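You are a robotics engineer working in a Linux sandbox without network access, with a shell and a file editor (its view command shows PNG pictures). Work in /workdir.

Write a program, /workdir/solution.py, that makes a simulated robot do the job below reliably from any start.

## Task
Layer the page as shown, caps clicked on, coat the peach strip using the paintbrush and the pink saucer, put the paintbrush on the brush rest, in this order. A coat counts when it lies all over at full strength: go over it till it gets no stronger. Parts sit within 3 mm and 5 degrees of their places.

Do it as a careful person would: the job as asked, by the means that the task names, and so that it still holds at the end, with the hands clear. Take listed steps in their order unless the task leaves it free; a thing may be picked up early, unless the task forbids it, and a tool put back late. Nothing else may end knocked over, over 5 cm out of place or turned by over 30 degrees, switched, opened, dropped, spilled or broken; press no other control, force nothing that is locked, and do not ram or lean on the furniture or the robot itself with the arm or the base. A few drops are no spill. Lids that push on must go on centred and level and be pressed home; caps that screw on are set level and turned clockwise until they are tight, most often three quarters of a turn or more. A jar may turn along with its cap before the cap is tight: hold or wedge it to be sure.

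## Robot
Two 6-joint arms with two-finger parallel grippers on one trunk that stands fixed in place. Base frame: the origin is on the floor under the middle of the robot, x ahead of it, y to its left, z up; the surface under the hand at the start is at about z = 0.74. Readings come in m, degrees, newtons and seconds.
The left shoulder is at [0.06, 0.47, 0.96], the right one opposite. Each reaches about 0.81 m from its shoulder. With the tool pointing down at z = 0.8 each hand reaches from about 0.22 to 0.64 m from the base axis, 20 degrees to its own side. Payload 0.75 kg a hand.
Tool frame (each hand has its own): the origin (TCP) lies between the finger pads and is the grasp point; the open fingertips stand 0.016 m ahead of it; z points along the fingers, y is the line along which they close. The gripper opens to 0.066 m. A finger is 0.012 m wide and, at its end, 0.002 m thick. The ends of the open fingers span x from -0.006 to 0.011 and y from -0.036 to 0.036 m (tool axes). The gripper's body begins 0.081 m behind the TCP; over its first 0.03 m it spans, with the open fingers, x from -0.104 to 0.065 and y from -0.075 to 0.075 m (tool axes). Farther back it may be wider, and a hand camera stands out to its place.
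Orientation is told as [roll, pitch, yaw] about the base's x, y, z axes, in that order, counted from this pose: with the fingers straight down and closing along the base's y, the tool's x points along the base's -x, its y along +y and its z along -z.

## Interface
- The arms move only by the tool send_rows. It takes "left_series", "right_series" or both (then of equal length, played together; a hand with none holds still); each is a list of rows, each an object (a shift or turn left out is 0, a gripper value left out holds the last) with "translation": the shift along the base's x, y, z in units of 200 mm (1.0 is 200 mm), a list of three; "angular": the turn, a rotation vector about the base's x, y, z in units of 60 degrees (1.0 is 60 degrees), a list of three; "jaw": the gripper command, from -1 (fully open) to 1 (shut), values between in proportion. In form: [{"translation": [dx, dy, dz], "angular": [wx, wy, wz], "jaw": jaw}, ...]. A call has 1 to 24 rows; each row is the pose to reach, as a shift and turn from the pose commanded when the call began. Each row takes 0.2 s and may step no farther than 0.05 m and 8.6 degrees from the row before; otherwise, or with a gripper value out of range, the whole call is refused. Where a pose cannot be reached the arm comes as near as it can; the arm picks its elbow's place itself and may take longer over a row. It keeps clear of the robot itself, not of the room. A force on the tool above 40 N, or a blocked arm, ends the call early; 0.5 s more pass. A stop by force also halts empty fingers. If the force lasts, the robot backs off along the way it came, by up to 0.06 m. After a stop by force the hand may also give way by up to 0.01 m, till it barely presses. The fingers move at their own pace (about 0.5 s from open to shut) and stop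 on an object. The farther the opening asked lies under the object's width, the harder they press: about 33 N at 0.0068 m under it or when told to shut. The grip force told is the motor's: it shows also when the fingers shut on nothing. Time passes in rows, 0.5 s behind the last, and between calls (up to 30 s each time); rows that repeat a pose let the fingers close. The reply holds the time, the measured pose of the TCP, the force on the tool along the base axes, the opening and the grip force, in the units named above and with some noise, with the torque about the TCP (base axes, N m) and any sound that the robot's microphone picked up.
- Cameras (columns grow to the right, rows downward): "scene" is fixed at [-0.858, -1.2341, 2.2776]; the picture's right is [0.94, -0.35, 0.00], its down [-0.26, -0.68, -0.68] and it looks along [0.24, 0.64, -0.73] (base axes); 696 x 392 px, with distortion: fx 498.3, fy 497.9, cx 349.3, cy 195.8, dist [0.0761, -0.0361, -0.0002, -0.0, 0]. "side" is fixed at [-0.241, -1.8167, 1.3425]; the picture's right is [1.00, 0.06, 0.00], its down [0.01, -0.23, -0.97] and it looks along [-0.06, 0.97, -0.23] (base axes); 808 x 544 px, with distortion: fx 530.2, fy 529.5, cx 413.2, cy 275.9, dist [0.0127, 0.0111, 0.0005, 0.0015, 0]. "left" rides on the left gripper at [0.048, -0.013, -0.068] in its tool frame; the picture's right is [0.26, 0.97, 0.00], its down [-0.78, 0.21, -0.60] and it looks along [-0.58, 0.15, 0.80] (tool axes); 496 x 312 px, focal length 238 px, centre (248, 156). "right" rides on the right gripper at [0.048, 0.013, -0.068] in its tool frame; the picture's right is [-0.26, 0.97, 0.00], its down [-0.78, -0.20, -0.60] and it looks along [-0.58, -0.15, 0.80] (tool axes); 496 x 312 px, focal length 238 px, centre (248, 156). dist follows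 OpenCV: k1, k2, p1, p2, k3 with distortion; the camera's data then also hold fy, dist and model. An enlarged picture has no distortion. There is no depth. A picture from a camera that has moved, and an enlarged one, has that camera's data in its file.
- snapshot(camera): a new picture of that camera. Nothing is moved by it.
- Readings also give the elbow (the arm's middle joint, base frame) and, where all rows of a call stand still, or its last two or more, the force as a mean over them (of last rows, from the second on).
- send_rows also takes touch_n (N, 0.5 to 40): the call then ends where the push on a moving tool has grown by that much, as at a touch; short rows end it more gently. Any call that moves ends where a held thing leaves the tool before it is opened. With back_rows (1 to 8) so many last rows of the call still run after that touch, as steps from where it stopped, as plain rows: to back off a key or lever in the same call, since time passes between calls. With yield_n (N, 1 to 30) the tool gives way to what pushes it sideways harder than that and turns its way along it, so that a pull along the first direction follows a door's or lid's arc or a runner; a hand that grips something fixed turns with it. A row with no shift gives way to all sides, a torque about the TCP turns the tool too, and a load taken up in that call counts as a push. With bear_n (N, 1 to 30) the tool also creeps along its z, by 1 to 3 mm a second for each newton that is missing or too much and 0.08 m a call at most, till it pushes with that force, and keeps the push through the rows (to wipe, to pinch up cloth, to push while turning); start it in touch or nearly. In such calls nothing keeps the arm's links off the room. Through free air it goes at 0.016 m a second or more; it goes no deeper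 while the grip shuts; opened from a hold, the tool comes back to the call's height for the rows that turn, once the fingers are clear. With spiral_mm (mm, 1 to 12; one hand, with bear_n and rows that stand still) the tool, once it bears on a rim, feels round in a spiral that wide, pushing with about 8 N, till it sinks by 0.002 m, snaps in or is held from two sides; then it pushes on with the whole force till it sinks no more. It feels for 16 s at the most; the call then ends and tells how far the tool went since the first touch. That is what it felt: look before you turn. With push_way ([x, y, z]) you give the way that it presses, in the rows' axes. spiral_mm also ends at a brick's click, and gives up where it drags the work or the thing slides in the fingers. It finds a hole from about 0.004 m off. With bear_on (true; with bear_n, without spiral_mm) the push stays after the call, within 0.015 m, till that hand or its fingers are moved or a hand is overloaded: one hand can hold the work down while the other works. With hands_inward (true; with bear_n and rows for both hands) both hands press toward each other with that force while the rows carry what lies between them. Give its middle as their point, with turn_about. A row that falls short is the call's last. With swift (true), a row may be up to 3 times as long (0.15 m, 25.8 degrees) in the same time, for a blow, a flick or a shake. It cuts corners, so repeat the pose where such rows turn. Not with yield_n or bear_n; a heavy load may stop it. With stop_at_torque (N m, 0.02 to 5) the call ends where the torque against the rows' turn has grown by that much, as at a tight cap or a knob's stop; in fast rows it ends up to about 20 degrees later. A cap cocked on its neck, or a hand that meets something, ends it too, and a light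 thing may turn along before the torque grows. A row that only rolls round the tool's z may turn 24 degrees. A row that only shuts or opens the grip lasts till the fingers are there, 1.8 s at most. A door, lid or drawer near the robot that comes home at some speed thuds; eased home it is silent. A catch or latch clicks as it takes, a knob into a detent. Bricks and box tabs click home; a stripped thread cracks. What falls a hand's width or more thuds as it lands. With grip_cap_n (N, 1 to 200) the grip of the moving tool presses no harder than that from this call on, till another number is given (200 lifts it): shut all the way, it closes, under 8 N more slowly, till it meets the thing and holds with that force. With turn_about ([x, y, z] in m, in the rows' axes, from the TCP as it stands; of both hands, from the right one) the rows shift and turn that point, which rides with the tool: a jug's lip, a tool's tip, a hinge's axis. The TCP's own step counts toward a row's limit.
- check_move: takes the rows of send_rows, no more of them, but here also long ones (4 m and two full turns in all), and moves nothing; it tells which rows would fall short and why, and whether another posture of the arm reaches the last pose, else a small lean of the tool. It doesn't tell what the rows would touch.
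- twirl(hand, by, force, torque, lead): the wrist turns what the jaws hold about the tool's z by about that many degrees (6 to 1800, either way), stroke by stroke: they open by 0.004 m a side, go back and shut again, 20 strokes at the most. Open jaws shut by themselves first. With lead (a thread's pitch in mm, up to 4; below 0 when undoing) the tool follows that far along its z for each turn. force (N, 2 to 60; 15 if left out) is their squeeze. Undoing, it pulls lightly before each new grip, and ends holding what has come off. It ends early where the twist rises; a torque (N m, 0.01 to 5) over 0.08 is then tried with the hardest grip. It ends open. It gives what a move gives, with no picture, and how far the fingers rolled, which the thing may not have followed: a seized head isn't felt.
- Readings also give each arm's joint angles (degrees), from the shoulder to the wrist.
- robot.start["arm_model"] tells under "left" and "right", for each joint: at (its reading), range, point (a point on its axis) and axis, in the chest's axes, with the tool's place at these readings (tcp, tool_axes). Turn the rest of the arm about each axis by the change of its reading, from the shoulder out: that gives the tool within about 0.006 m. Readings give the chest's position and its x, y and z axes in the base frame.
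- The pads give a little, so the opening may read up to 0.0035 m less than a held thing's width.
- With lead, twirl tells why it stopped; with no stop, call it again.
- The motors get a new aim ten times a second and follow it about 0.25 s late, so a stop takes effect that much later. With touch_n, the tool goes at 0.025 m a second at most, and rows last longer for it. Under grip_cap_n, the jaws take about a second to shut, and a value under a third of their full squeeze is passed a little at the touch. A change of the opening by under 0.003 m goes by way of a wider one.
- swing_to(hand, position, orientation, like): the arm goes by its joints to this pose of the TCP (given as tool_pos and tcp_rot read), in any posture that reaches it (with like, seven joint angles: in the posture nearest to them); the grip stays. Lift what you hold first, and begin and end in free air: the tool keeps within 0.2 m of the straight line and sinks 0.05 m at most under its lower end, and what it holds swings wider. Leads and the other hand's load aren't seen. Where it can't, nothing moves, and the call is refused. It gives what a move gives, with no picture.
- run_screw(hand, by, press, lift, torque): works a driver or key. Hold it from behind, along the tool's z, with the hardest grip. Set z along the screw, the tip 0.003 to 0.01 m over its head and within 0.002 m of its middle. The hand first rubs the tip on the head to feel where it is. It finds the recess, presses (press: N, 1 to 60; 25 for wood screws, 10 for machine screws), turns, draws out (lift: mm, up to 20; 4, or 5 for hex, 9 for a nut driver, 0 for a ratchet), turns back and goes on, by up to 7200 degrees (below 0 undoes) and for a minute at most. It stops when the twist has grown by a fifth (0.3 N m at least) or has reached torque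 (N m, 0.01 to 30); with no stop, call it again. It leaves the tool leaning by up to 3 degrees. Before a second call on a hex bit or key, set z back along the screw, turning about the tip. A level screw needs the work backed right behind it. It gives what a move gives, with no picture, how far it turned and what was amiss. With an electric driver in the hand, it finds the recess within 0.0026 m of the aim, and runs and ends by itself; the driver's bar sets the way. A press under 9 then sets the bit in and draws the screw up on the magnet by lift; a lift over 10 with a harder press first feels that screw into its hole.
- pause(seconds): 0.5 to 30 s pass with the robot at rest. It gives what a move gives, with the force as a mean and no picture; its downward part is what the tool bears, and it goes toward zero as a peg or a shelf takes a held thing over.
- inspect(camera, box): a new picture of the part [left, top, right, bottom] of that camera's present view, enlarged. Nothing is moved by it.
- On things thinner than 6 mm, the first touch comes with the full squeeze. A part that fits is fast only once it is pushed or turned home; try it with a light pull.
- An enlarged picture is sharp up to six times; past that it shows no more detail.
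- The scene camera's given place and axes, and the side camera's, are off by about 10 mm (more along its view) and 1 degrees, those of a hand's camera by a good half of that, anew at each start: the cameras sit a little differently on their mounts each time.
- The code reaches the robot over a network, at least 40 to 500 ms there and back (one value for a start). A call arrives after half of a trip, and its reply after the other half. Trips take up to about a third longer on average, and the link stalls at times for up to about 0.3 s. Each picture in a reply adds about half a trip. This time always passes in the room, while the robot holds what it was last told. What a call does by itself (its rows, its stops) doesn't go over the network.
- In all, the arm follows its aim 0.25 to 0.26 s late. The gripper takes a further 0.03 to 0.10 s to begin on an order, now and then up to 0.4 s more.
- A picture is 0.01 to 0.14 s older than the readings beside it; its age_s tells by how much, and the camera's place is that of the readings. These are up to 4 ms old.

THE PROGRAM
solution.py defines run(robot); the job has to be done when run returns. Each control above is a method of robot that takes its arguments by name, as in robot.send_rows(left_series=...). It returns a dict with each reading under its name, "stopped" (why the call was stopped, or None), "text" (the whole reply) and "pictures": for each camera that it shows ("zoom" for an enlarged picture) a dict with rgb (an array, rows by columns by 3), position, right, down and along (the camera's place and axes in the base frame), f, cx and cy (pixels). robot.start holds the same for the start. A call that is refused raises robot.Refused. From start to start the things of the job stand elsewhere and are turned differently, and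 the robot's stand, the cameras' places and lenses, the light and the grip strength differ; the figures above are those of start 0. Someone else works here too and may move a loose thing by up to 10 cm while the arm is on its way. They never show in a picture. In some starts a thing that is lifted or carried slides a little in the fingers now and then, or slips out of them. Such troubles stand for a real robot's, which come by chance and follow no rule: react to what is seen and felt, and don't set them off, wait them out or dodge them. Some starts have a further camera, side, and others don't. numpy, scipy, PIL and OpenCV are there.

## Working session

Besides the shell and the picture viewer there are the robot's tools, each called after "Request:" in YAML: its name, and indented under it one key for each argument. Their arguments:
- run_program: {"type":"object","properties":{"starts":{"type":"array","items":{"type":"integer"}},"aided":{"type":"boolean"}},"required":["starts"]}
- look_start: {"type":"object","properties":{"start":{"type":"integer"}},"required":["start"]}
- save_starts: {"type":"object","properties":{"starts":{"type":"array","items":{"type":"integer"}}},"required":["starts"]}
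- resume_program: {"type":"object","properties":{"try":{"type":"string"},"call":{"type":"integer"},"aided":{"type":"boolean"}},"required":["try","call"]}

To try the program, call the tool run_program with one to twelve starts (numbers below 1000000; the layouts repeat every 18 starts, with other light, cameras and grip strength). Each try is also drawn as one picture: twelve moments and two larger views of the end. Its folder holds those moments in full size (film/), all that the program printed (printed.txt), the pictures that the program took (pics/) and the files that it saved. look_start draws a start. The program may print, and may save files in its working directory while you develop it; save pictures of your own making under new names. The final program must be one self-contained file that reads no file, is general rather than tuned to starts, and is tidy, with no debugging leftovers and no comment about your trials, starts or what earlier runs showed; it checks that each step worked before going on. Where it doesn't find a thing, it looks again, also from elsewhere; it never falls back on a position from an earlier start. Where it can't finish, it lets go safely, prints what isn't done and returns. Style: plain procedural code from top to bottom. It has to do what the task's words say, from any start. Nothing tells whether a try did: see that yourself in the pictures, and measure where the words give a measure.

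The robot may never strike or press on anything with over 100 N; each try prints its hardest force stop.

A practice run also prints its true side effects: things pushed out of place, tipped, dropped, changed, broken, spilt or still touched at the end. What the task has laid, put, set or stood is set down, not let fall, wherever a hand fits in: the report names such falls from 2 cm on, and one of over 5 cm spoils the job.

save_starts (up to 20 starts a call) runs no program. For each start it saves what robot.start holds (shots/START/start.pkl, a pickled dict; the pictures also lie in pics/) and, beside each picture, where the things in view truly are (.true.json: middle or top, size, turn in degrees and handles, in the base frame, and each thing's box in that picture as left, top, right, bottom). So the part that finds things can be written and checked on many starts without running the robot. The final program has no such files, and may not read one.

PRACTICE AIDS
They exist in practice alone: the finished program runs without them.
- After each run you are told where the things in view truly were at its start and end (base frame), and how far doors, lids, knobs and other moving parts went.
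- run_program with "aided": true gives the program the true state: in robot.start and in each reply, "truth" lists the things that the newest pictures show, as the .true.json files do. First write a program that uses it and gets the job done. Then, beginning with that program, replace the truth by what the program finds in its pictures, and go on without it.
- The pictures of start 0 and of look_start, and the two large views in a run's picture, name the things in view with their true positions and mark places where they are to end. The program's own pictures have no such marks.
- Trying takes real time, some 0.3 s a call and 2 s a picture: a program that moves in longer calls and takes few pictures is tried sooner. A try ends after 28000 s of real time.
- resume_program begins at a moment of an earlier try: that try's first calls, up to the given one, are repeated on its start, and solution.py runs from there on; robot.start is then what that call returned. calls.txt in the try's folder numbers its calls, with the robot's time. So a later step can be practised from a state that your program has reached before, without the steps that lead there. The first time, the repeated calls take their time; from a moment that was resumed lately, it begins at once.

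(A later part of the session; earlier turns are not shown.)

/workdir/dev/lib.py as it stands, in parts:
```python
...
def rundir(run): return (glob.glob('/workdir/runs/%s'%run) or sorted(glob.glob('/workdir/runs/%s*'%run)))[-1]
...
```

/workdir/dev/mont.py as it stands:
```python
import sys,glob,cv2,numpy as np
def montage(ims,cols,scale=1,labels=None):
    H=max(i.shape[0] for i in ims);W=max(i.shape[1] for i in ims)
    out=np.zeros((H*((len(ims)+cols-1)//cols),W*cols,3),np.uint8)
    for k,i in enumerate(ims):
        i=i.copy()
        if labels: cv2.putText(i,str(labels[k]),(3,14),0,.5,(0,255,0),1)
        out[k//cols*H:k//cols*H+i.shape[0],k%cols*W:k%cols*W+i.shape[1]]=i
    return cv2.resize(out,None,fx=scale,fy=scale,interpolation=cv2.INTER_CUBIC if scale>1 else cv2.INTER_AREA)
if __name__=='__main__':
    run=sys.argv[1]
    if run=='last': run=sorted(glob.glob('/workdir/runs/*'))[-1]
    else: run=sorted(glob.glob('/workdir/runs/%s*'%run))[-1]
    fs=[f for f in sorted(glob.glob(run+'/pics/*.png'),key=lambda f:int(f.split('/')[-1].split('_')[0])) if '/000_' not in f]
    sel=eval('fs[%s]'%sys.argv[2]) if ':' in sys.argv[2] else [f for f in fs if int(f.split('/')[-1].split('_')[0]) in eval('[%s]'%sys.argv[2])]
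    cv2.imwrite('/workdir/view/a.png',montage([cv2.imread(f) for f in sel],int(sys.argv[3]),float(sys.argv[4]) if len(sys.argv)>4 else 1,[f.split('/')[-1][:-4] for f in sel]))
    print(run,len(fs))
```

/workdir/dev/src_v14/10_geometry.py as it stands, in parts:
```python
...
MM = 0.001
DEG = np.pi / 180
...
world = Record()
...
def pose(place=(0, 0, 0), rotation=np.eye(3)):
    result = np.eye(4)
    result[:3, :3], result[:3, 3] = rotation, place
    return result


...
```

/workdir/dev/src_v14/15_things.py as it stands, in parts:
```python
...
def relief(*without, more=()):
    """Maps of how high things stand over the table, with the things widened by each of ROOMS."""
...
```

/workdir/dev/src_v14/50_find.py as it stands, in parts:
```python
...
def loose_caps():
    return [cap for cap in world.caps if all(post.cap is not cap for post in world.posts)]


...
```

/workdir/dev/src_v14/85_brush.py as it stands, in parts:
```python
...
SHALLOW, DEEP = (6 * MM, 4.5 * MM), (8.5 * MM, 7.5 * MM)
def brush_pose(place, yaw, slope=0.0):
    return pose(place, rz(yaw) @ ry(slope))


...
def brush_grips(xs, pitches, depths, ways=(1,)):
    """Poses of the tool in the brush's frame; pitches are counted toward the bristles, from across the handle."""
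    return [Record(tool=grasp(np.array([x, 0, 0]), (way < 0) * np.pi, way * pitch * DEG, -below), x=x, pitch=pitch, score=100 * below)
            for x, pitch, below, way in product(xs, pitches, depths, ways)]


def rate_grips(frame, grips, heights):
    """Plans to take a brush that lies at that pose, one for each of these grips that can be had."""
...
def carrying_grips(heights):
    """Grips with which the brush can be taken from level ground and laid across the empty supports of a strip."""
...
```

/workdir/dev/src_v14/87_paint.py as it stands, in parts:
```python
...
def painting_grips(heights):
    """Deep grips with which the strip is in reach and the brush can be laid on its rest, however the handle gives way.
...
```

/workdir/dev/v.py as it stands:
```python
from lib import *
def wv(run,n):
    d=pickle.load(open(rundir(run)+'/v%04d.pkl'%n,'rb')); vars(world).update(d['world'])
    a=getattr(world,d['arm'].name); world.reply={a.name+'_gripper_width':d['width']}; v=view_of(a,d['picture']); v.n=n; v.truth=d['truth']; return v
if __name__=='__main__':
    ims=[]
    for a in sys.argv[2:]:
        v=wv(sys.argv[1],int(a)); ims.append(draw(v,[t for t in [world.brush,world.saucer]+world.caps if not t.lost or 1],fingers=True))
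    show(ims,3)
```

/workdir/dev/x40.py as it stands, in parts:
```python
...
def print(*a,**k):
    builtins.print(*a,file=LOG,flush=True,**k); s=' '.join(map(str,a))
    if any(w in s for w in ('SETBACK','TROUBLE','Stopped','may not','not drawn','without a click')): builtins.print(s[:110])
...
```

View /workdir/runs/102_start219/film.png

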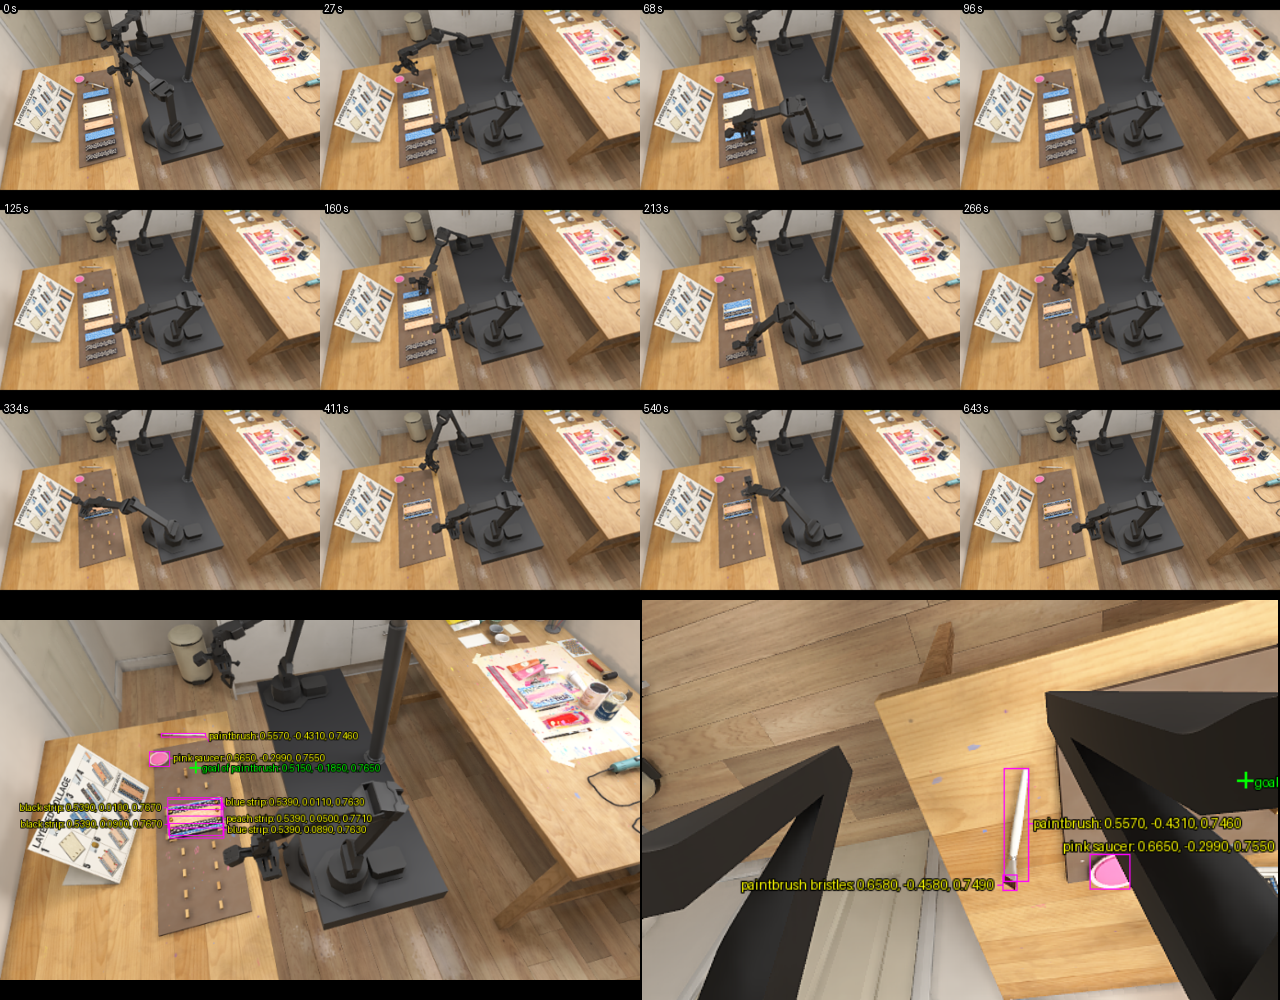

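```bash
cd /workdir; cat src/87_paint*
```

```text
# ---------------------------------------------------------------- painting

PAINT_TOP, STROKE_END, STROKE_LANES = PAGE_TOP + 3 * LAYER, 0.058, (-13 * MM, 10 * MM)
STROKE_SINKS, STROKE_SWING = np.array([3.5, 12]) * MM, np.array([0.8, 0, 0, 0, 0, 0]) * DEG
PATCHES, FULL_STRENGTH = np.linspace(-0.063, 0.063, 7), 0.75
MOST_ROUNDS, MOST_CREEP = 20, 14 * DEG


def aim_brush(place, grip, yaws, slopes, heights):
    """The best pose of the brush's tip at that place, with the tool's pose as seen from the tip."""
    aims, hold = [], pose(-BRUSH_TIP) @ grip
    points = np.vstack([hand_points(WIDTH["brush"]), carry(inverse(grip), HANDLE)])
    for yaw, slope in product(yaws, slopes):
        tip = brush_pose(place, yaw * DEG, slope * DEG)
        score = ease(world.right, tip @ hold, points, heights) - abs(yaw - yaws[0]) / 150 - abs(slope - slopes[0]) / 25
        aims.append(Record(score=score, tip=tip, hold=hold))
    return best(aims)


def stroke_ends(grip, heights):
    """The aims of the brush at the far and the near end of the strip; None for one that is out of reach."""
    return [aim_brush([x, 0, PAINT_TOP - STROKE_SINKS.mean()], grip, yaws, (35, 30, 25, 21), heights)
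            for x, yaws in ((STROKE_END, (50, 40, 60, 30, 70)), (-STROKE_END, (70, 80, 60, 90, 50)))]


def painting_grips(heights):
    """Deep grips with which the strip is in reach and the brush can be laid on its rest, however the handle gives way.

    The middle of the handle is the firmer hold; its end serves where the strip is too far for that.
    """
    grips = brush_grips((-0.017, -0.076), (50, 45, 38, 30), DEEP)
    for grip, roll in product(grips, (-30, 0, 30)):
        tool = rolled(grip.tool @ pose(rotation=ry(8 * DEG)), roll)
        needs = [stroke_ends(tool, heights)[0], plan_laying(ON_REST, tool, heights)]
        grip.score += sum(need.score if need else -7 for need in needs) / 3 + 30 * grip.x
    return [grip for grip in grips if grip.score > max(grip.score for grip in grips) - 0.8]


def take_for_painting():
    """Take the brush deep between the fingers. For that it has to lie high: on its rest, or else on the supports."""
    brush = world.brush
    for _ in range(6):
        seek(brush)
        heights, flat = relief(brush), abs(brush.pose[2, 2]) > np.cos(15 * DEG)
        plan = flat and best(rate_grips(brush.pose, painting_grips(heights), heights))
        if plan:
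            return take(plan)
        plan = flat and best(rate_grips(brush.pose, carrying_grips(heights), heights))
        if plan:
            take(plan)
            show_brush()
            lay_brush(ON_SUPPORTS)
        else:
            move_brush_aside()
    raise Trouble("the paintbrush can't be gripped for painting")


def watch_page():
    """Bring the left hand to where its camera sees, between the fingers, the whole page and what is held beside it."""
    arm = world.left
    post = within_reach(arm, hand_pose([2.5 * arm.mount[1, 3], 0.24, 0.22], -90 * DEG, 8 * DEG))
    if norm(where(arm)[:3, 3] - post[:3, 3]) > 0.02:
        arm.jaw = WIDEST
        travel(arm, post)


def rough_grip(view, grip):
    """The grip, slid along the handle and turned between the pads till bristles and handle match the view best."""
    slips = np.array(list(product(range(-20, 21, 2), np.arange(-35, 35.1, 0.5))))
    grips = np.array([shifted(grip, [x * MM, 0, 0]) @ pose(rotation=ry(by * DEG)) for x, by in slips])
    frames, top = where(world.right) @ inverse(grips), np.median(cue(view, "bristles")) + 40

    def seen(kind, xs, zs=0):
        points = np.stack(np.broadcast_arrays(xs, 0, zs), axis=1) * MM
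        return sample(cue(view, kind), project(view, [carry(frame, points) for frame in frames]))

    inside, around = seen("bristles", (98, 102, 106, 110)), seen("bristles", (90, 125, 107, 107), (0, 0, -16, 16))
    match = inside.clip(max=top).mean(1) - around.clip(max=top).max(1) + 0.1 * seen("handle", (40, 50, 70, 80)).mean(1)
    return grips[np.argmax(match - 0.15 * abs(slips[:, 1]))]


def show_brush():
    """Let the left camera find how the brush sits in the fingers. Returns whether there is paint on the bristles.

    The handle has six sides, and under load it rolls till two of them lie against the pads.
    """
    arm = world.right
    unrolled = centred(arm.grip, 0)
    travel(arm, within_reach(arm, brush_pose([0.03, -0.11, 0.06], 20 * DEG, 25 * DEG) @ pose(-BRUSH_TIP) @ unrolled))
    watch_page()
    sight(look(world.left))
    view = look(world.left, carry(where(arm) @ inverse(arm.grip), [0.1, 0, 0]), 0.2)
    unrolled = rough_grip(view, unrolled)
    fit_grip(arm, view, [rolled(unrolled, roll) for roll in (0, -30, 30)], inverse(unrolled) @ pose([unrolled[0, 3], 0, 0]),
             np.array([2 * MM, 1.2 * MM, 1.5 * MM, 3 * DEG, 2 * DEG, 0.7 * DEG]))
    inside = fill(np.zeros(view.fingers.shape, np.uint8), view, carry(world.brush.pose, BRISTLES)) > 0
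    arm.grip = centred(arm.grip, 30 * np.clip(round(roll_of(arm.grip) / 30), -1, 1))
    return np.sum(cue(view, "paint")[inside] > 30) > 0.25 * inside.sum()


def shades():
    """How light the coat is against the bare ends of the strip, in patches along either edge."""
    view = look(world.left, [0, 0, PAINT_TOP], 0.26)
    coated, bare = (from_above(view, xs, np.r_[-23:-13, 14:24] * MM, PAINT_TOP)[0][..., 1:].sum(-1)
                    for xs in (np.add.outer(PATCHES, np.arange(-7, 8) * MM).ravel(), np.r_[-97:-78, 79:98] * MM))
    return cv2.resize(coated, (2, len(PATCHES)), interpolation=cv2.INTER_AREA) / np.percentile(bare, 65)


def dip(deeper):
    """Stand the bristles in the paint, and let them soak."""
    arm, saucer = world.right, world.saucer
    seek(saucer)
    doubt = np.r_[4 * MM, 4 * MM, 0.1 * MM, 0.3 * DEG, 0.3 * DEG, 0.1 * DEG]
    fit = locate([look_at(arm, saucer.pose[:3, 3], 0.21)], saucer, saucer.pose, doubt, 13)
    saucer.pose, saucer.lost = fit.pose, not fit.seen
    seek(saucer)
    pool = carry(saucer.pose, POOL).mean(0)
    yaws = bearing(pool - arm.shoulder) / DEG + np.r_[0:181:20, -20:-180:-20]
    aim = aim_brush(pool - deeper * UP, arm.grip, yaws, (78, 74, 70, 84, 90, 62, 54, 46), relief(world.brush, saucer))
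    if not aim:
        raise Setback("the saucer is out of the brush's reach")
    travel(arm, shifted(aim.tip @ aim.hold, 0.02 * UP))
    move(arm, aim.tip @ aim.hold, step=0.006)
    note(world.robot.pause(seconds=3))
    move(arm, shifted(where(arm), HOVER * UP), step=0.012)


def stroke(chosen, deeper):
    """Brush with short strokes up one side of the strip and down the other, from the first chosen patch to the last.

    The brush gives way between the pads as it works, so the hand sinks all the while.
    """
    arm = world.right
    far, near = stroke_ends(arm.grip, relief(world.brush))
    tips, goals = between(near.tip, far.tip, MM, DEG), []
    xs, ys = np.r_[PATCHES, PATCHES[::-1]], np.repeat(STROKE_LANES[::-1], len(PATCHES))
    first, last = np.flatnonzero(np.r_[chosen[:, 1], chosen[::-1, 0]])[[0, -1]]
    stations = np.arange(first - 1.5, last + 1.5, 0.3).clip(first, last)
    for station, sink in zip(stations, np.linspace(*STROKE_SINKS + deeper, len(stations))):
        x, y = (np.interp(station, range(len(xs)), values) for values in (xs, ys))
        tip = min(tips, key=lambda tip: abs(tip[0, 3] - x))
        goals.append(within_reach(arm, pose([tip[0, 3], y, PAINT_TOP - sink], tip[:3, :3]) @ far.hold))
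    travel(arm, shifted(goals[0], 0.02 * UP))
    move(arm, goals[0], step=0.005)
    follow(arm, np.repeat([joints_for(arm, goal) + STROKE_SWING * (-1) ** i for i, goal in enumerate(goals)], 2, axis=0))
    move(arm, shifted(where(arm), HOVER * UP), step=0.012)


def held_well():
    """Whether the brush, which turns between the pads as it works, still sits well enough for a round of strokes."""
    arm = world.right
    return pitch_of(arm.source.grip) - pitch_of(arm.grip) < MOST_CREEP and all(stroke_ends(arm.grip, relief(world.brush)))


def coat_strip():
    """Dip and brush till the coat is dark all along the strip and one more round over all of it leaves it no stronger."""
    idle = 0
    take_for_painting()
    show_brush()
    before = shades()
    world.bare = before if world.bare is None else world.bare
    while world.rounds < MOST_ROUNDS:
        world.rounds += 1
        if not held_well():
            lay_brush(ON_REST)
            take_for_painting()
            show_brush()
        dip(min(idle, 3) * 2 * MM)
        pale, wet = before / world.bare > FULL_STRENGTH, show_brush()
        if wet and not held_well():
            continue
        if wet:
            stroke(pale if pale.any() else ~pale, min(idle, 3) * 1.5 * MM)
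            show_brush()
        now = shades()
        before, idle = now, idle + 1 if (before - now).max() < 0.04 else 0
        if wet and idle and not pale.any():
            return
    print("The coat may not be at full strength everywhere.")


def rest_brush():
    """Lay the brush on its rest. If it rolls off the middle, lay it once or twice more, allowing for that."""
    brush, aim = world.brush, ON_REST
    for _ in range(3):
        if not world.right.held:
            seek(brush)
            off = (brush.pose - ON_REST)[:3, 3] * [1, 1, 0]
            if lies_on(brush, ON_REST) and norm(off) < 2.8 * MM:
                return
            aim = shifted(ON_REST, -np.clip(off / 2, -1.5 * MM, 1.5 * MM) * lies_on(brush, ON_REST))
            take_for_painting()
            show_brush()
        lay_brush(aim)
    if not lies_on(brush, ON_REST):
        raise Setback("the paintbrush doesn't lie on its rest")
```

```bash
cd /workdir; cat dev/t56.py; cat dev/lib.py; ls runs/101_start147 | grep -v '^v0' | head -40; ls runs/102_start219/pics | grep png | tr '\n' ' '; echo; awk '{print $1,$2,$4}' runs/102_start219/calls.txt | sed -n '1,90p' | tr '\n' ';'
```

```text
from v import *
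r='098_start206'
n=sorted(int(f.split('ckpt')[1][:-4]) for f in glob.glob(rundir(r)+'/ckpt*.pkl'))[5]
vars(world).update(pickle.load(open(rundir(r)+'/ckpt%d.pkl'%n,'rb')))
for p in world.posts: p.missed=False
post=world.posts[5]; ways=ways_to_seat(post)
for xy in((.222,-.334),(.232,-.3),(.24,-.2),(.26,-.36),(.27,-.42)):
    for name,R in(('up',np.eye(3)),('down',ry(np.pi)),('lying',rz(.7)@ry(np.pi/2))):
        cap=body('cap',pose([*xy,.0062],R),CAP,checked=True); world.caps=[cap]; t=time.time()
        a=plan_seating(cap,ways[:10]); b=None if a else plan_standing(cap,ways[0].arm)
        print(xy,name,'seat' if a else 'stand' if b else None,round((a or b).score,2) if a or b else '', '%.1fs'%(time.time()-t), 'floor',height_at(floor(),cap.pose[:3,3]))
import glob,json,pickle,sys,time,__main__
exec(''.join(open(f).read() for f in sorted(glob.glob('/workdir/src/*.py'))))
import sys,types
_m=types.ModuleType('rec'); _m.Record=Record; Record.__module__='rec'; sys.modules['rec']=_m
from mont import montage
def heading(f): return bearing(f[:,0])
np.set_printoptions(precision=4,suppress=True,linewidth=200)
def draw(view,things,covers=None,sc=1,fingers=False,reach=3):
    im=cv2.resize(view.rgb[...,::-1].clip(0,255).astype(np.uint8),None,fx=sc,fy=sc,interpolation=cv2.INTER_CUBIC)
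    for t in things:
        for u in outline(view,carry(t.pose,t.points),5/sc)[1]: cv2.circle(im,tuple(np.int32((u+.5)*sc)),0 if sc>1 else 1,(0,255,0),-1)
        if covers is not None:
            for u in trace(view,t,t.pose,reach,covers)[1]: cv2.circle(im,tuple(np.int32((u+.5)*sc)),1,(0,0,255),-1)
    if fingers: e=cv2.Canny(cv2.resize(view.fingers.astype(np.uint8)*255,None,fx=sc,fy=sc),50,100)>0; im[e]=(255,0,255)
    cv2.putText(im,str(getattr(view,'n','')),(3,14),0,.5,(0,255,255),1)
    return im
def rundir(run): return (glob.glob('/workdir/runs/%s'%run) or sorted(glob.glob('/workdir/runs/%s*'%run)))[-1]
def loadview(run,n,arm=None):
    d=pickle.load(open(rundir(run)+'/v%04d.pkl'%n,'rb'))
    if d.get('world'): vars(world).update(d['world'])
    a=arm or d['arm']; vars(a).setdefault('held',None); world.reply={a.name+'_gripper_width':d['width']}; v=view_of(a,d['picture']); v.n=n; v.truth=d['truth']; return v
def nums(run): return [int(f[-8:-4]) for f in sorted(glob.glob(rundir(run)+'/v*.pkl'))]
def show(ims,cols=3,sc=1,name='a'): cv2.imwrite('/workdir/view/%s.png'%name,montage(ims,cols,sc))
def showcal(arm): print(arm.name,'off',(arm.offsets/DEG).round(2),'sh',arm.shoulder.round(4),'mount',((arm.mount-arm.told_mount)[:3,3]*1e3).round(1),(turn_vector(arm.mount[:3,:3]@arm.told_mount[:3,:3].T)/DEG).round(2))
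def six(d): return np.r_[d[:3]*1e3,d[3:]/DEG].round(2)
Record.size=np.array([496,312])
Record.balance=np.ones(3,np.float32)
calls.txt
ckpt133.pkl
ckpt158.pkl
ckpt212.pkl
ckpt251.pkl
ckpt291.pkl
ckpt310.pkl
ckpt341.pkl
ckpt381.pkl
ckpt385.pkl
ckpt50.pkl
ckpt503.pkl
ckpt510.pkl
ckpt511.pkl
ckpt65.pkl
ckpt98.pkl
film
film.png
log.txt
pics
printed.txt
solution.py
000_left.png 000_right.png 000_scene.png 000_side.png 007_right.png 010_right.png 012_right.png 014_right.png 017_right.png 019_right.png 022_right.png 024_right.png 027_right.png 029_right.png 032_right.png 034_right.png 040_left.png 042_left.png 044_left.png 047_left.png 049_left.png 052_left.png 054_left.png 057_left.png 060_left.png 062_left.png 066_right.png 081_right.png 085_left.png 091_left.png 098_left.png 102_right.png 108_right.png 116_right.png 121_left.png 130_left.png 138_left.png 140_left.png 148_left.png 156_left.png 158_left.png 164_left.png 175_left.png 179_right.png 180_zoom.png 182_right.png 183_zoom.png 185_right.png 186_zoom.png 190_right.png 191_zoom.png 193_right.png 194_zoom.png 196_right.png 197_zoom.png 200_right.png 204_left.png 205_zoom.png 212_left.png 213_zoom.png 225_right.png 226_zoom.png 236_right.png 237_zoom.png 242_left.png 243_zoom.png 249_left.png 250_zoom.png 261_right.png 263_zoom.png 272_right.png 273_zoom.png 278_left.png 279_zoom.png 287_left.png 288_zoom.png 299_right.png 300_zoom.png 308_right.png 309_zoom.png 320_right.png 321_zoom.png 333_right.png 334_zoom.png 338_left.png 339_zoom.png 345_left.png 346_zoom.png 362_right.png 363_zoom.png 376_right.png 377_zoom.png 381_left.png 382_zoom.png 388_left.png 389_zoom.png 399_left.png 400_zoom.png 401_zoom.png 
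1 0.9 swing_to;2 1.9 swing_to;3 6.3 send_rows;4 9.0 send_rows;5 10.4 send_rows;6 10.6 snapshot;7 11.9 send_rows;8 12.1 snapshot;9 13.3 send_rows;10 13.6 snapshot;11 16.2 send_rows;12 16.4 snapshot;13 19.4 send_rows;14 19.7 snapshot;15 23.9 send_rows;16 24.1 snapshot;17 27.2 send_rows;18 27.5 snapshot;19 31.1 send_rows;20 31.3 snapshot;21 35.6 send_rows;22 35.9 snapshot;23 39.0 send_rows;24 39.3 snapshot;25 43.0 send_rows;26 43.3 snapshot;27 47.0 send_rows;28 47.3 snapshot;29 54.2 send_rows;30 59.0 send_rows;31 60.3 send_rows;32 60.6 snapshot;33 61.8 send_rows;34 62.1 snapshot;35 63.3 send_rows;36 63.5 snapshot;37 68.3 send_rows;38 68.6 snapshot;39 71.1 send_rows;40 71.3 snapshot;41 74.5 send_rows;42 74.7 snapshot;43 79.3 send_rows;44 79.6 snapshot;45 82.5 send_rows;46 82.8 snapshot;47 85.7 send_rows;48 86.0 snapshot;49 89.5 send_rows;50 89.8 snapshot;51 96.3 send_rows;52 100.9 send_rows;53 101.2 snapshot;54 103.2 send_rows;55 104.9 send_rows;56 105.8 send_rows;57 107.0 send_rows;58 111.1 send_rows;59 112.1 send_rows;60 113.0 send_rows;61 114.8 send_rows;62 115.9 send_rows;63 117.6 send_rows;64 120.4 send_rows;65 120.7 snapshot;66 125.1 send_rows;67 129.1 send_rows;68 129.3 snapshot;69 131.3 send_rows;70 133.0 send_rows;71 134.6 send_rows;72 137.7 send_rows;73 138.0 snapshot;74 139.6 send_rows;75 140.6 send_rows;76 142.7 send_rows;77 143.8 send_rows;78 145.6 send_rows;79 145.8 snapshot;80 151.2 send_rows;81 156.3 send_rows;82 156.5 snapshot;83 158.5 send_rows;84 160.2 send_rows;85 161.9 send_rows;86 164.5 send_rows;87 164.7 snapshot;88 166.3 send_rows;89 167.2 send_rows;90 168.2 send_rows;
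```

```bash
cd /workdir; cat src/20_arm* | sed -n 1,275p
```

```text
# ---------------------------------------------------------------- the arms

TABLE_HEIGHT = 0.74
DOWN = np.diag([-1.0, 1.0, -1.0])
FLANGE = np.array([[0.0, 0, 1], [0, 1, 0], [-1, 0, 0]])
UPPER_ARM, FOREARM, HAND = np.hypot(0.3, 0.06), 0.3, 0.1998
LONGEST = 0.597
ELBOW_BEND = np.arctan2(0.06, 0.3)
JOINT_LOW = np.array([-170, -98, 15, -160, 14, -168]) * DEG
JOINT_HIGH = np.array([170, 69, 170, 160, 120, 168]) * DEG
FRICTION = np.array([0.14, 0.8, 0.3, 0.15, 0.2, 0.2]) * DEG
AT_REST = np.array([0, 0.4, 0, 0, 0, 0])
STIFFNESS = np.array([55, 240, 260, 45, 100, 10])
WIDEST = 0.066
HEADROOM, LOOSE_HEIGHT, HOVER = 0.012, 0.036, 0.035
TRUNK_FRONT, TRUNK_TOP = 0.18, 0.835
HEIGHT_WEIGHT = 0.55
TOUCH = 9


def hand_pose(place, yaw=0.0, pitch=0.0):
    """Fingers down, closing across the heading yaw, and leaning toward that heading by pitch."""
    return pose(place, rz(yaw) @ ry(-pitch) @ DOWN)


def forward(side, q):
    """The tool's pose as seen from the shoulder."""
    base = rz(side * q[0])
    forearm = base @ ry(q[1] + q[2] - np.pi / 2)
    tool = forearm @ rx(side * q[3]) @ ry(q[4]) @ rx(side * q[5]) @ FLANGE
    return pose(base @ ry(q[1]) @ [0.06, 0, 0.3] + forearm[:, 0] * FOREARM + tool[:, 2] * HAND, tool)


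def backward(side, tool):
    """Joint angles for a pose as seen from the shoulder; out of reach, the elbow comes out straight."""
    wrist = tool[:3, 3] - HAND * tool[:3, 2]
    bend = np.arccos(np.clip((wrist @ wrist - UPPER_ARM ** 2 - FOREARM ** 2) / (2 * UPPER_ARM * FOREARM), -1, 1))
    swing = np.arctan2(wrist[1], wrist[0])
    lean = np.arctan2(np.hypot(*wrist[:2]), wrist[2]) - ELBOW_BEND
    lean -= np.arctan2(FOREARM * np.sin(bend), UPPER_ARM + FOREARM * np.cos(bend))
    rest = (rz(swing) @ ry(lean + bend + ELBOW_BEND - np.pi / 2)).T @ tool[:3, :3] @ FLANGE.T
    return np.array([side * swing, lean, bend + ELBOW_BEND, side * np.arctan2(rest[1, 0], -rest[2, 0]),
                     np.arccos(np.clip(rest[0, 0], -1, 1)), side * np.arctan2(rest[0, 1], rest[0, 2])])


def levers(side, q):
    """How the tool shifts and turns with each joint; one row to a joint."""
    tool = forward(side, q)
    moved = [forward(side, q + step) for step in np.eye(6) * 1e-4]
    return np.array([np.r_[m[:3, 3] - tool[:3, 3], turn_vector(m[:3, :3] @ tool[:3, :3].T)] for m in moved]) / 1e-4


def camera_pose(picture):
    axes = np.array([picture["right"], picture["down"], picture["along"]]).T
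    return pose(picture["position"], Rotation.from_matrix(axes).as_matrix())


def make_arm(name, side):
    picture, base = world.robot.start["pictures"][name], np.array([0.06, -0.47 * side, 0.96])
    arm = Record(name=name, side=side, base=base, offsets=np.zeros(6), shoulder=base - TABLE_HEIGHT * UP, sightings=[],
                 command=None, seen_mount=None, jaw=WIDEST, held=None, grip=None,
                 focal=picture["f"], size=np.array(picture["rgb"].shape[1::-1]), balance=np.ones(3, np.float32))
    arm.mount = arm.told_mount = inverse(told_pose(arm)) @ camera_pose(picture)
    return arm


def told_pose(arm):
    angles = world.reply[arm.name + "_tcp_rot"]
    return pose(world.reply[arm.name + "_tool_pos"], Rotation.from_euler("xyz", angles, degrees=True).as_matrix() @ DOWN)


def told_joints(arm):
    return backward(arm.side, shifted(told_pose(arm), -arm.base))


def tool_at(arm, q):
    """Where the tool truly is at these joint readings."""
    return shifted(forward(arm.side, q + arm.offsets), arm.shoulder)


def joints_for(arm, tool):
    return backward(arm.side, shifted(tool, -arm.shoulder)) - arm.offsets


def where(arm):
    return tool_at(arm, told_joints(arm))


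def opening(arm):
    return world.reply[arm.name + "_gripper_width"]


def push(arm):
    """The upward force on the tool."""
    return world.reply[arm.name + "_ft_force"][2]


def note(reply):
    """Keep the newest readings, and all sounds in their order."""
    world.reply = reply
    world.sounds += re.findall(r"\w+", " ".join(re.findall(r"^heard: (.*)", reply["text"], re.MULTILINE)))


def slack(arm, tool):
    """How far the joints are from their limits at this pose; negative where it can't be reached."""
    q = joints_for(arm, tool)
    wrist = norm(tool[:3, 3] - HAND * tool[:3, 2] - arm.shoulder)
    spare = min((q - JOINT_LOW).min(), (JOINT_HIGH - q).min(), (LONGEST - wrist) * 10)
    if spare > 0:
        hand = carry(shifted(forward(arm.side, q), arm.base), HAND_BODY)
        spare = min(spare, 15 * np.maximum(hand[:, 0] - TRUNK_FRONT, hand[:, 2] - TRUNK_TOP).min())
    return spare


def command_for(arm, q, way=0):
    """The command that brings the joints to q against their sag and their friction, moving that way."""
    upper, fore = np.sin(q[1] + ELBOW_BEND), np.sin(q[1] + q[2])
    sag = np.array([0, -0.6 * upper - 0.85 * fore, -0.5 * fore, 0, -0.15, 0]) * DEG
    return shifted(forward(arm.side, q + sag + way * FRICTION), arm.base)


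def swing(arm, q):
    """Go to these joint readings by an absolute move, after which the command is known exactly."""
    arm.command = command_for(arm, q)
    angles = Rotation.from_matrix(arm.command[:3, :3] @ DOWN).as_euler("xyz", degrees=True)
    try:
        note(world.robot.swing_to(hand=arm.name, position=arm.command[:3, 3].tolist(), orientation=angles.tolist(),
                                  like=np.insert(q / DEG, 2, 0).tolist()))
    except world.robot.Refused:
        arm.command = told_pose(arm)


def send(arm, commands, **options):
    """Play these commands as rows. A row that the arm falls short of is passed over."""
    shortfalls = 0
    while commands:
        rows = []
        for command in commands:
            rows += between(rows[-1] if rows else arm.command, command, 0.048, 8.3 * DEG)
        series = [{"translation": ((row[:3, 3] - arm.command[:3, 3]) / 0.2).tolist(),
                   "angular": (turn_vector(row[:3, :3] @ arm.command[:3, :3].T) / (60 * DEG)).tolist(),
                   "jaw": 1 - 2 * arm.jaw / WIDEST} for row in rows[:24]]
        note(world.robot.send_rows(**{arm.name + "_series": series}, **options))
        stopped, short = world.reply["stopped"], re.search(r"out of reach.*?rows? (\d+)", world.reply["text"])
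        arm.command, commands = rows[len(series) - 1], rows[int(short[1]) if short else 24:]
        if stopped or short:
            swing(arm, told_joints(arm))
        if arm.held and opening(arm) < WIDTH[arm.held.kind] - 0.007:
            arm.held.pose, arm.held.lost, arm.held = where(arm) @ inverse(arm.grip), True, None
            raise Setback("something has slipped from the fingers")
        shortfalls += bool(short)
        if stopped or shortfalls > 6:
            raise Setback(stopped or "the arm falls short")


def follow(arm, path, **options):
    """Run through these joint readings, one to a row, and come to rest at the last."""
    commands, last, way = [], told_joints(arm), np.zeros(6)
    for q in path:
        way = np.where(abs(q - last) > 0.02 * DEG, np.sign(q - last), way)
        commands.append(command_for(arm, q, way))
        last = q
    send(arm, commands + [commands[-1], command_for(arm, last, AT_REST)], **options)


def move(arm, *goals, step=0.03, **options):
    """Move the tool through these poses along straight lines."""
    path, last = [], where(arm)
    for goal in goals:
        path += [joints_for(arm, tool) for tool in between(last, goal, step, 6 * DEG)]
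        last = goal
    follow(arm, path, **options)


def laden_hand(arm):
    """Points all over the hand and what it holds, in the tool's frame."""
    points = hand_points(max(arm.jaw, opening(arm)))
    return np.vstack([points, carry(inverse(arm.grip), arm.held.points)]) if arm.held else points


def travel(arm, goal, step=0.035):
    """Go to goal just above all that stands in the way, turning the joints evenly."""
    heights, points = relief(arm.held)[-1].clip(LOOSE_HEIGHT) * bool(arm.sightings), laden_hand(arm)

    def lift(tool):
        return max(0, HEADROOM - height_over(heights, carry(tool, points)).min())

    start = where(arm)
    first, last = (joints_for(arm, within_reach(arm, shifted(end, lift(end) * UP))) for end in (start, goal))
    count = int(abs(last - first) @ [0.8, 0.8, 0.6, 0.4, 0.4, 0.2] / 0.008) + 2
    tools = [tool_at(arm, q) for q in np.linspace(first, last, count)]
    lifts = uniform_filter1d(maximum_filter1d([lift(tool) for tool in tools], 13), 7)
    tools = [within_reach(arm, shifted(tool, by * UP)) for tool, by in zip(tools, lifts)]
    path = between(start, tools[0], step, 6 * DEG) + tools[:1] * int(tools[0][2, 3] > start[2, 3] + 5 * MM)
    for tool in tools[1:-1]:
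        gap = difference(path[-1], tool)
        if norm(gap[:3]) > 0.8 * step or norm(gap[3:]) > 6 * DEG:
            path.append(tool)
    path += tools[-1:] * int(tools[-1][2, 3] > goal[2, 3] + 5 * MM) + tools[-1:] + between(tools[-1], goal, step, 6 * DEG)
    follow(arm, [joints_for(arm, tool) for tool in path])


def within_reach(arm, tool):
    """The pose, drawn toward the shoulder if the arm is too short for it."""
    wrist = tool[:3, 3] - HAND * tool[:3, 2] - arm.shoulder
    most = np.sqrt(max(LONGEST ** 2 - wrist[2] ** 2, 0.01))
    return shifted(tool, wrist * [1, 1, 0] * min(0, most / norm(wrist[:2]) - 1))


def park(arm):
    rest = hand_pose(arm.shoulder + [0.24, 0.02 * arm.side, 0.02])
    if norm(where(arm)[:3, 3] - rest[:3, 3]) > 0.03:
        travel(arm, rest)


def make_way(arm):
    """Send the other arm home, unless it watches this one paint."""
    if arm.held is not world.brush:
        park(world.left if arm is world.right else world.right)


def off_by(arm, goal, points):
    """How far these points of the tool are from their places, sideways or (counting less) in height."""
    gaps = carry(goal, points) - carry(where(arm), points)
    return max(norm(gaps[:, :2]).max(), abs(gaps[:, 2]).max() * HEIGHT_WEIGHT)


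def settle(arm, goal, within=0.8 * MM, points=((0, 0, 0),), tries=6):
    """Edge toward goal till these points of the tool are that near. Returns how near they are.

    The joint that lifts the upper arm sticks, so the others do the fine work. A touch ends it.
    """
    def misses(q):
        tool = tool_at(arm, q)
        return np.r_[((carry(goal, points) - carry(tool, points)) * [1, 1, HEIGHT_WEIGHT]).ravel(), difference(tool, goal)[3:] * 0.03]

    first = None
    for _ in range(tries):
        if off_by(arm, goal, points) < within or push(arm) > TOUCH:
            break
        q = told_joints(arm)
        if abs(joints_for(arm, goal) - q)[1] > 0.6 * DEG:
            move(arm, goal)
            first = None
            continue
        if first is None:
            first, change, way = backward(arm.side, shifted(arm.command, -arm.base)), np.zeros(6), np.zeros(6)
        slopes = np.array([misses(q) - misses(q + step) for step in np.diag([1, 0, 1, 1, 1, 1]) * 1e-4]).T / 1e-4
        step = np.linalg.solve(slopes.T @ slopes + np.eye(6) * 0.03 ** 2, slopes.T @ misses(q))
        moving = abs(step) * norm(slopes.T) > 0.15 * MM
        change += moving * (step + 0.6 * FRICTION * (np.sign(step) - way))
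        way = np.where(moving, np.sign(step), way)
        change[1] = -np.clip(change[2] + change[4], -0.6 * DEG, 0.6 * DEG)
        send(arm, [shifted(forward(arm.side, first + change), arm.base)])
    return off_by(arm, goal, points)


def press(arm, goal, force):
    """Go down to goal and push straight down there with about that force."""
    q = joints_for(arm, goal)
    down = -levers(arm.side, q)[:, 2]
    send(arm, [command_for(arm, q + down * force / STIFFNESS, np.sign(down) * (abs(down) > 0.05))] * 4)


def ease_off(arm):
    """Stop pushing, and stay where the hand is."""
    send(arm, [command_for(arm, told_joints(arm), AT_REST)])


def set_jaw(arm, width, force=None):
    arm.jaw = float(np.clip(width, 0, WIDEST))
    send(arm, [arm.command], **({"grip_cap_n": force} if force else {}))
    return opening(arm)
```

```bash
cd /workdir/dev; cat > t60.py <<'E'
from v import *
r='101_start147'
vars(world).update(pickle.load(open(rundir(r)+'/ckpt385.pkl','rb')))
print(len(world.caps),[ (c.pose[:3,3].round(3),c.checked,c.lost) for c in loose_caps()])
print(world.right.shoulder, world.right.offsets/DEG, world.brush.pose)
b=world.brush
for dz in (0,-.002,-.004):
  b.pose=brush_pose([.017,-.481,.0068+dz],-15*DEG,1.2*DEG); b.lost=False
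  heights=relief(b); t=time.time()
  print(dz,[ (round(p.score,2),p.grip.x,p.grip.pitch) for p in rate_grips(b.pose,painting_grips(heights),heights)], [(round(p.score,2),p.grip.x,p.grip.pitch) for p in rate_grips(b.pose,carrying_grips(heights),heights)])
  grips = brush_grips((0.015, 0, 0.03, -0.02, 0.045, -0.04), (0, 15, -15, 30, -30), (7.5 * MM, *SHALLOW), (1, -1))
  print(len(rate_grips(b.pose,grips,heights)),time.time()-t)
E
python t60.py; cat > mp.py <<'E'
import sys,cv2,glob
from mont import montage
run=sys.argv[1]; ims=[]
for n in sys.argv[3:]:
    f=glob.glob('/workdir/runs/%s/pics/%03d_*.png'%(run,int(n)))[0]; im=cv2.imread(f); im=cv2.resize(im,(496,312)); cv2.putText(im,f.split('/')[-1],(3,14),0,.5,(0,255,255),1); ims.append(im)
cv2.imwrite('/workdir/view/a.png',montage(ims,int(sys.argv[2]),1))
E
python mp.py 102_start219 3 66 81 179 182 185 190 193 196 200; ls ../runs/102_start217/pics | grep png | tail -62 | tr '\n' ' '; echo; ls ../runs/102_start216/pics | grep png | tail -92 | tr '\n' ' '
```

```text
6 []
[-0.4769 -0.52    0.2194] [-0.3701 -0.2004  0.2416  1.119   0.673  -0.4458] [[ 0.9702  0.2416  0.0203  0.0192]
 [-0.2415  0.9704 -0.0051 -0.4774]
 [-0.0209  0.      0.9998  0.0068]
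 [ 0.      0.      0.      1.    ]]
0 [] [(np.float64(3.39), 0, 15), (np.float64(3.37), -0.015, 15), (np.float64(3.31), 0, 45), (np.float64(3.24), 0, 15), (np.float64(3.23), -0.015, 45), (np.float64(3.22), -0.015, 15), (np.float64(3.16), 0, 45), (np.float64(3.14), 0.015, 45), (np.float64(3.1), 0.015, 30), (np.float64(3.09), -0.015, 45), (np.float64(3.04), 0, 30), (np.float64(3.0), 0.015, 45), (np.float64(2.96), 0.015, 30), (np.float64(2.9), 0, 30), (np.float64(2.87), -0.076, 15), (np.float64(2.73), -0.076, 15), (np.float64(2.72), -0.015, 30), (np.float64(2.6), -0.076, 45), (np.float64(2.59), -0.015, 30), (np.float64(2.46), -0.076, 45), (np.float64(-0.52), 0.015, 15), (np.float64(-0.67), 0.015, 15)]
97 0.8106117248535156
-0.002 [] [(np.float64(3.24), 0, 15), (np.float64(3.22), -0.015, 15), (np.float64(3.17), 0, 45), (np.float64(3.09), -0.015, 45), (np.float64(3.0), 0.015, 45), (np.float64(2.94), 0.015, 30), (np.float64(2.88), 0, 30), (np.float64(2.86), -0.076, 15), (np.float64(2.72), -0.076, 15), (np.float64(2.58), -0.076, 45), (np.float64(2.56), -0.015, 30), (np.float64(2.44), -0.076, 45), (np.float64(-0.67), 0.015, 15)]
29 0.7786002159118652
-0.004 [] []
0 0.8650317192077637
262_right.png 263_zoom.png 265_right.png 267_right.png 271_right.png 274_right.png 275_zoom.png 277_right.png 278_zoom.png 284_right.png 285_zoom.png 295_right.png 296_zoom.png 299_right.png 301_right.png 304_right.png 308_right.png 309_zoom.png 311_right.png 312_zoom.png 314_right.png 316_right.png 320_right.png 323_right.png 324_zoom.png 326_right.png 327_zoom.png 329_right.png 331_right.png 335_right.png 338_right.png 339_zoom.png 341_right.png 342_zoom.png 344_right.png 347_right.png 350_right.png 353_right.png 354_zoom.png 356_right.png 357_zoom.png 360_right.png 362_right.png 365_right.png 368_right.png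 369_zoom.png 371_right.png 372_zoom.png 375_right.png 377_right.png 380_right.png 383_right.png 384_zoom.png 386_right.png 387_zoom.png 390_right.png 392_right.png 395_right.png 398_right.png 399_zoom.png 401_right.png 402_zoom.png 
136_left.png 139_left.png 144_left.png 155_left.png 158_left.png 163_left.png 173_left.png 177_right.png 178_zoom.png 181_right.png 182_zoom.png 184_right.png 185_zoom.png 188_right.png 189_zoom.png 191_right.png 192_zoom.png 196_left.png 197_zoom.png 200_right.png 204_right.png 207_right.png 209_right.png 212_right.png 213_zoom.png 224_right.png 225_zoom.png 229_left.png 230_zoom.png 236_left.png 237_zoom.png 250_right.png 251_zoom.png 257_right.png 258_zoom.png 271_right.png 272_zoom.png 278_right.png 279_zoom.png 292_right.png 293_zoom.png 300_right.png 301_zoom.png 314_right.png 315_zoom.png 324_right.png 325_zoom.png 330_left.png 331_zoom.png 336_left.png 337_zoom.png 351_left.png 352_zoom.png 363_left.png 364_zoom.png 367_left.png 368_zoom.png 379_left.png 383_right.png 385_right.png 387_right.png 389_right.png 391_right.png 393_right.png 395_right.png 397_right.png 400_right.png 403_left.png 406_right.png 408_right.png 410_right.png 414_left.png 416_left.png 418_left.png 420_left.png 422_left.png 424_left.png 426_left.png 428_left.png 431_right.png 434_right.png 436_right.png 438_right.png 440_right.png 442_right.png 444_right.png 446_right.png 448_right.png 452_left.png 455_right.png 457_right.png 459_right.png 
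```

View /workdir/view/a.png

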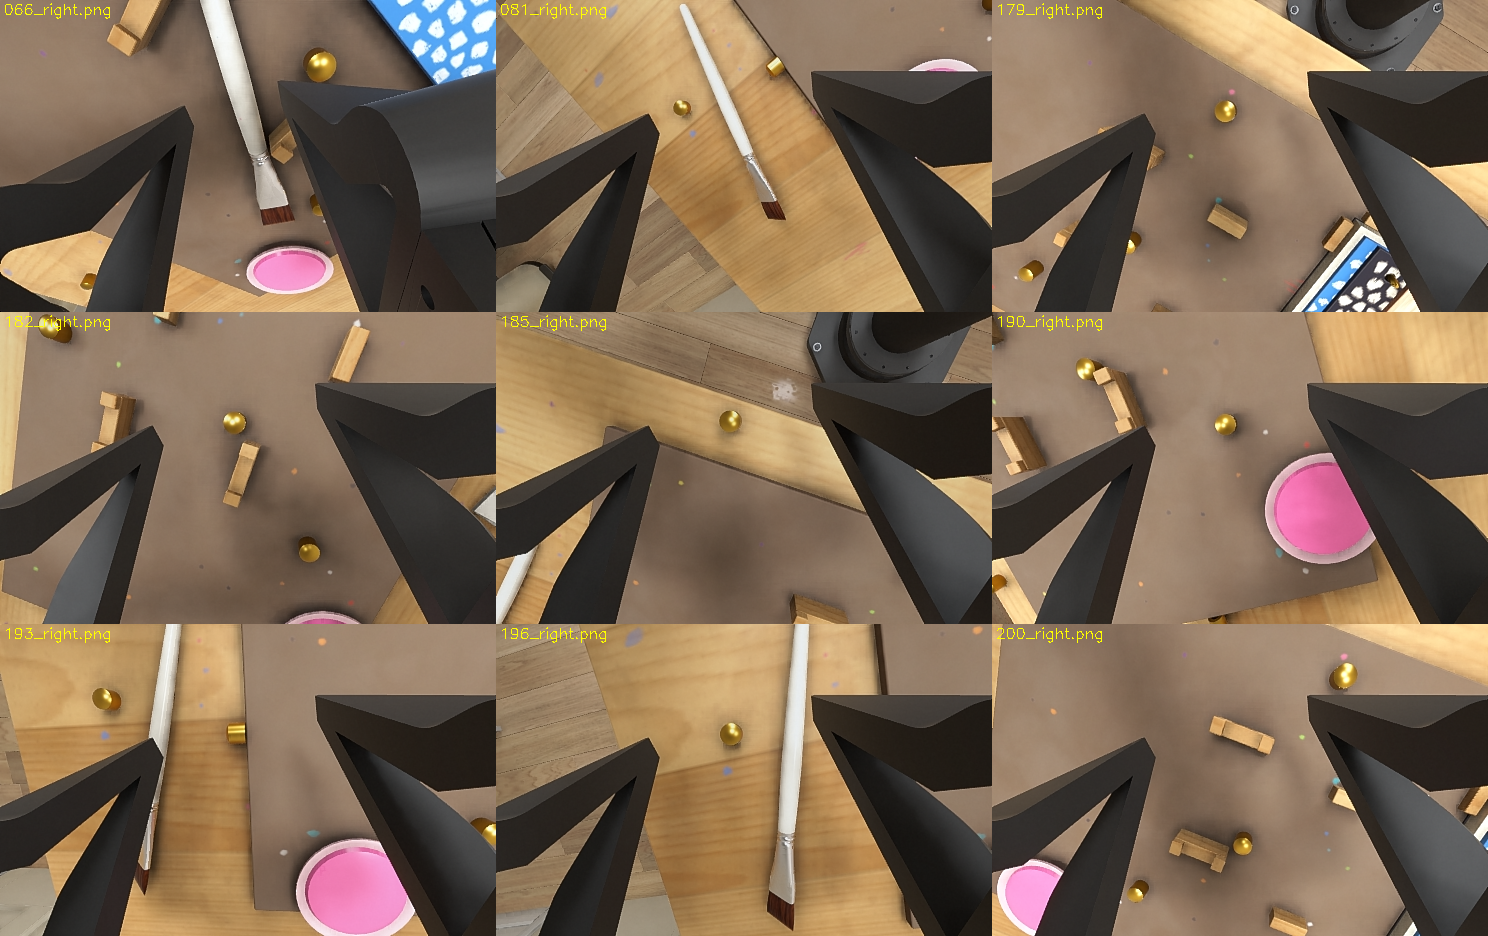

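```bash
cd /workdir/dev; python mp.py 102_start217 3 262 263 265 267 271 274 275 277 278 398 399 402; cp ../view/a.png ../view/c.png; python mp.py 102_start216 3 351 352 363 364 367 368 379 403 414 416 418 420 422 424 426
```

```text
(no output)
```

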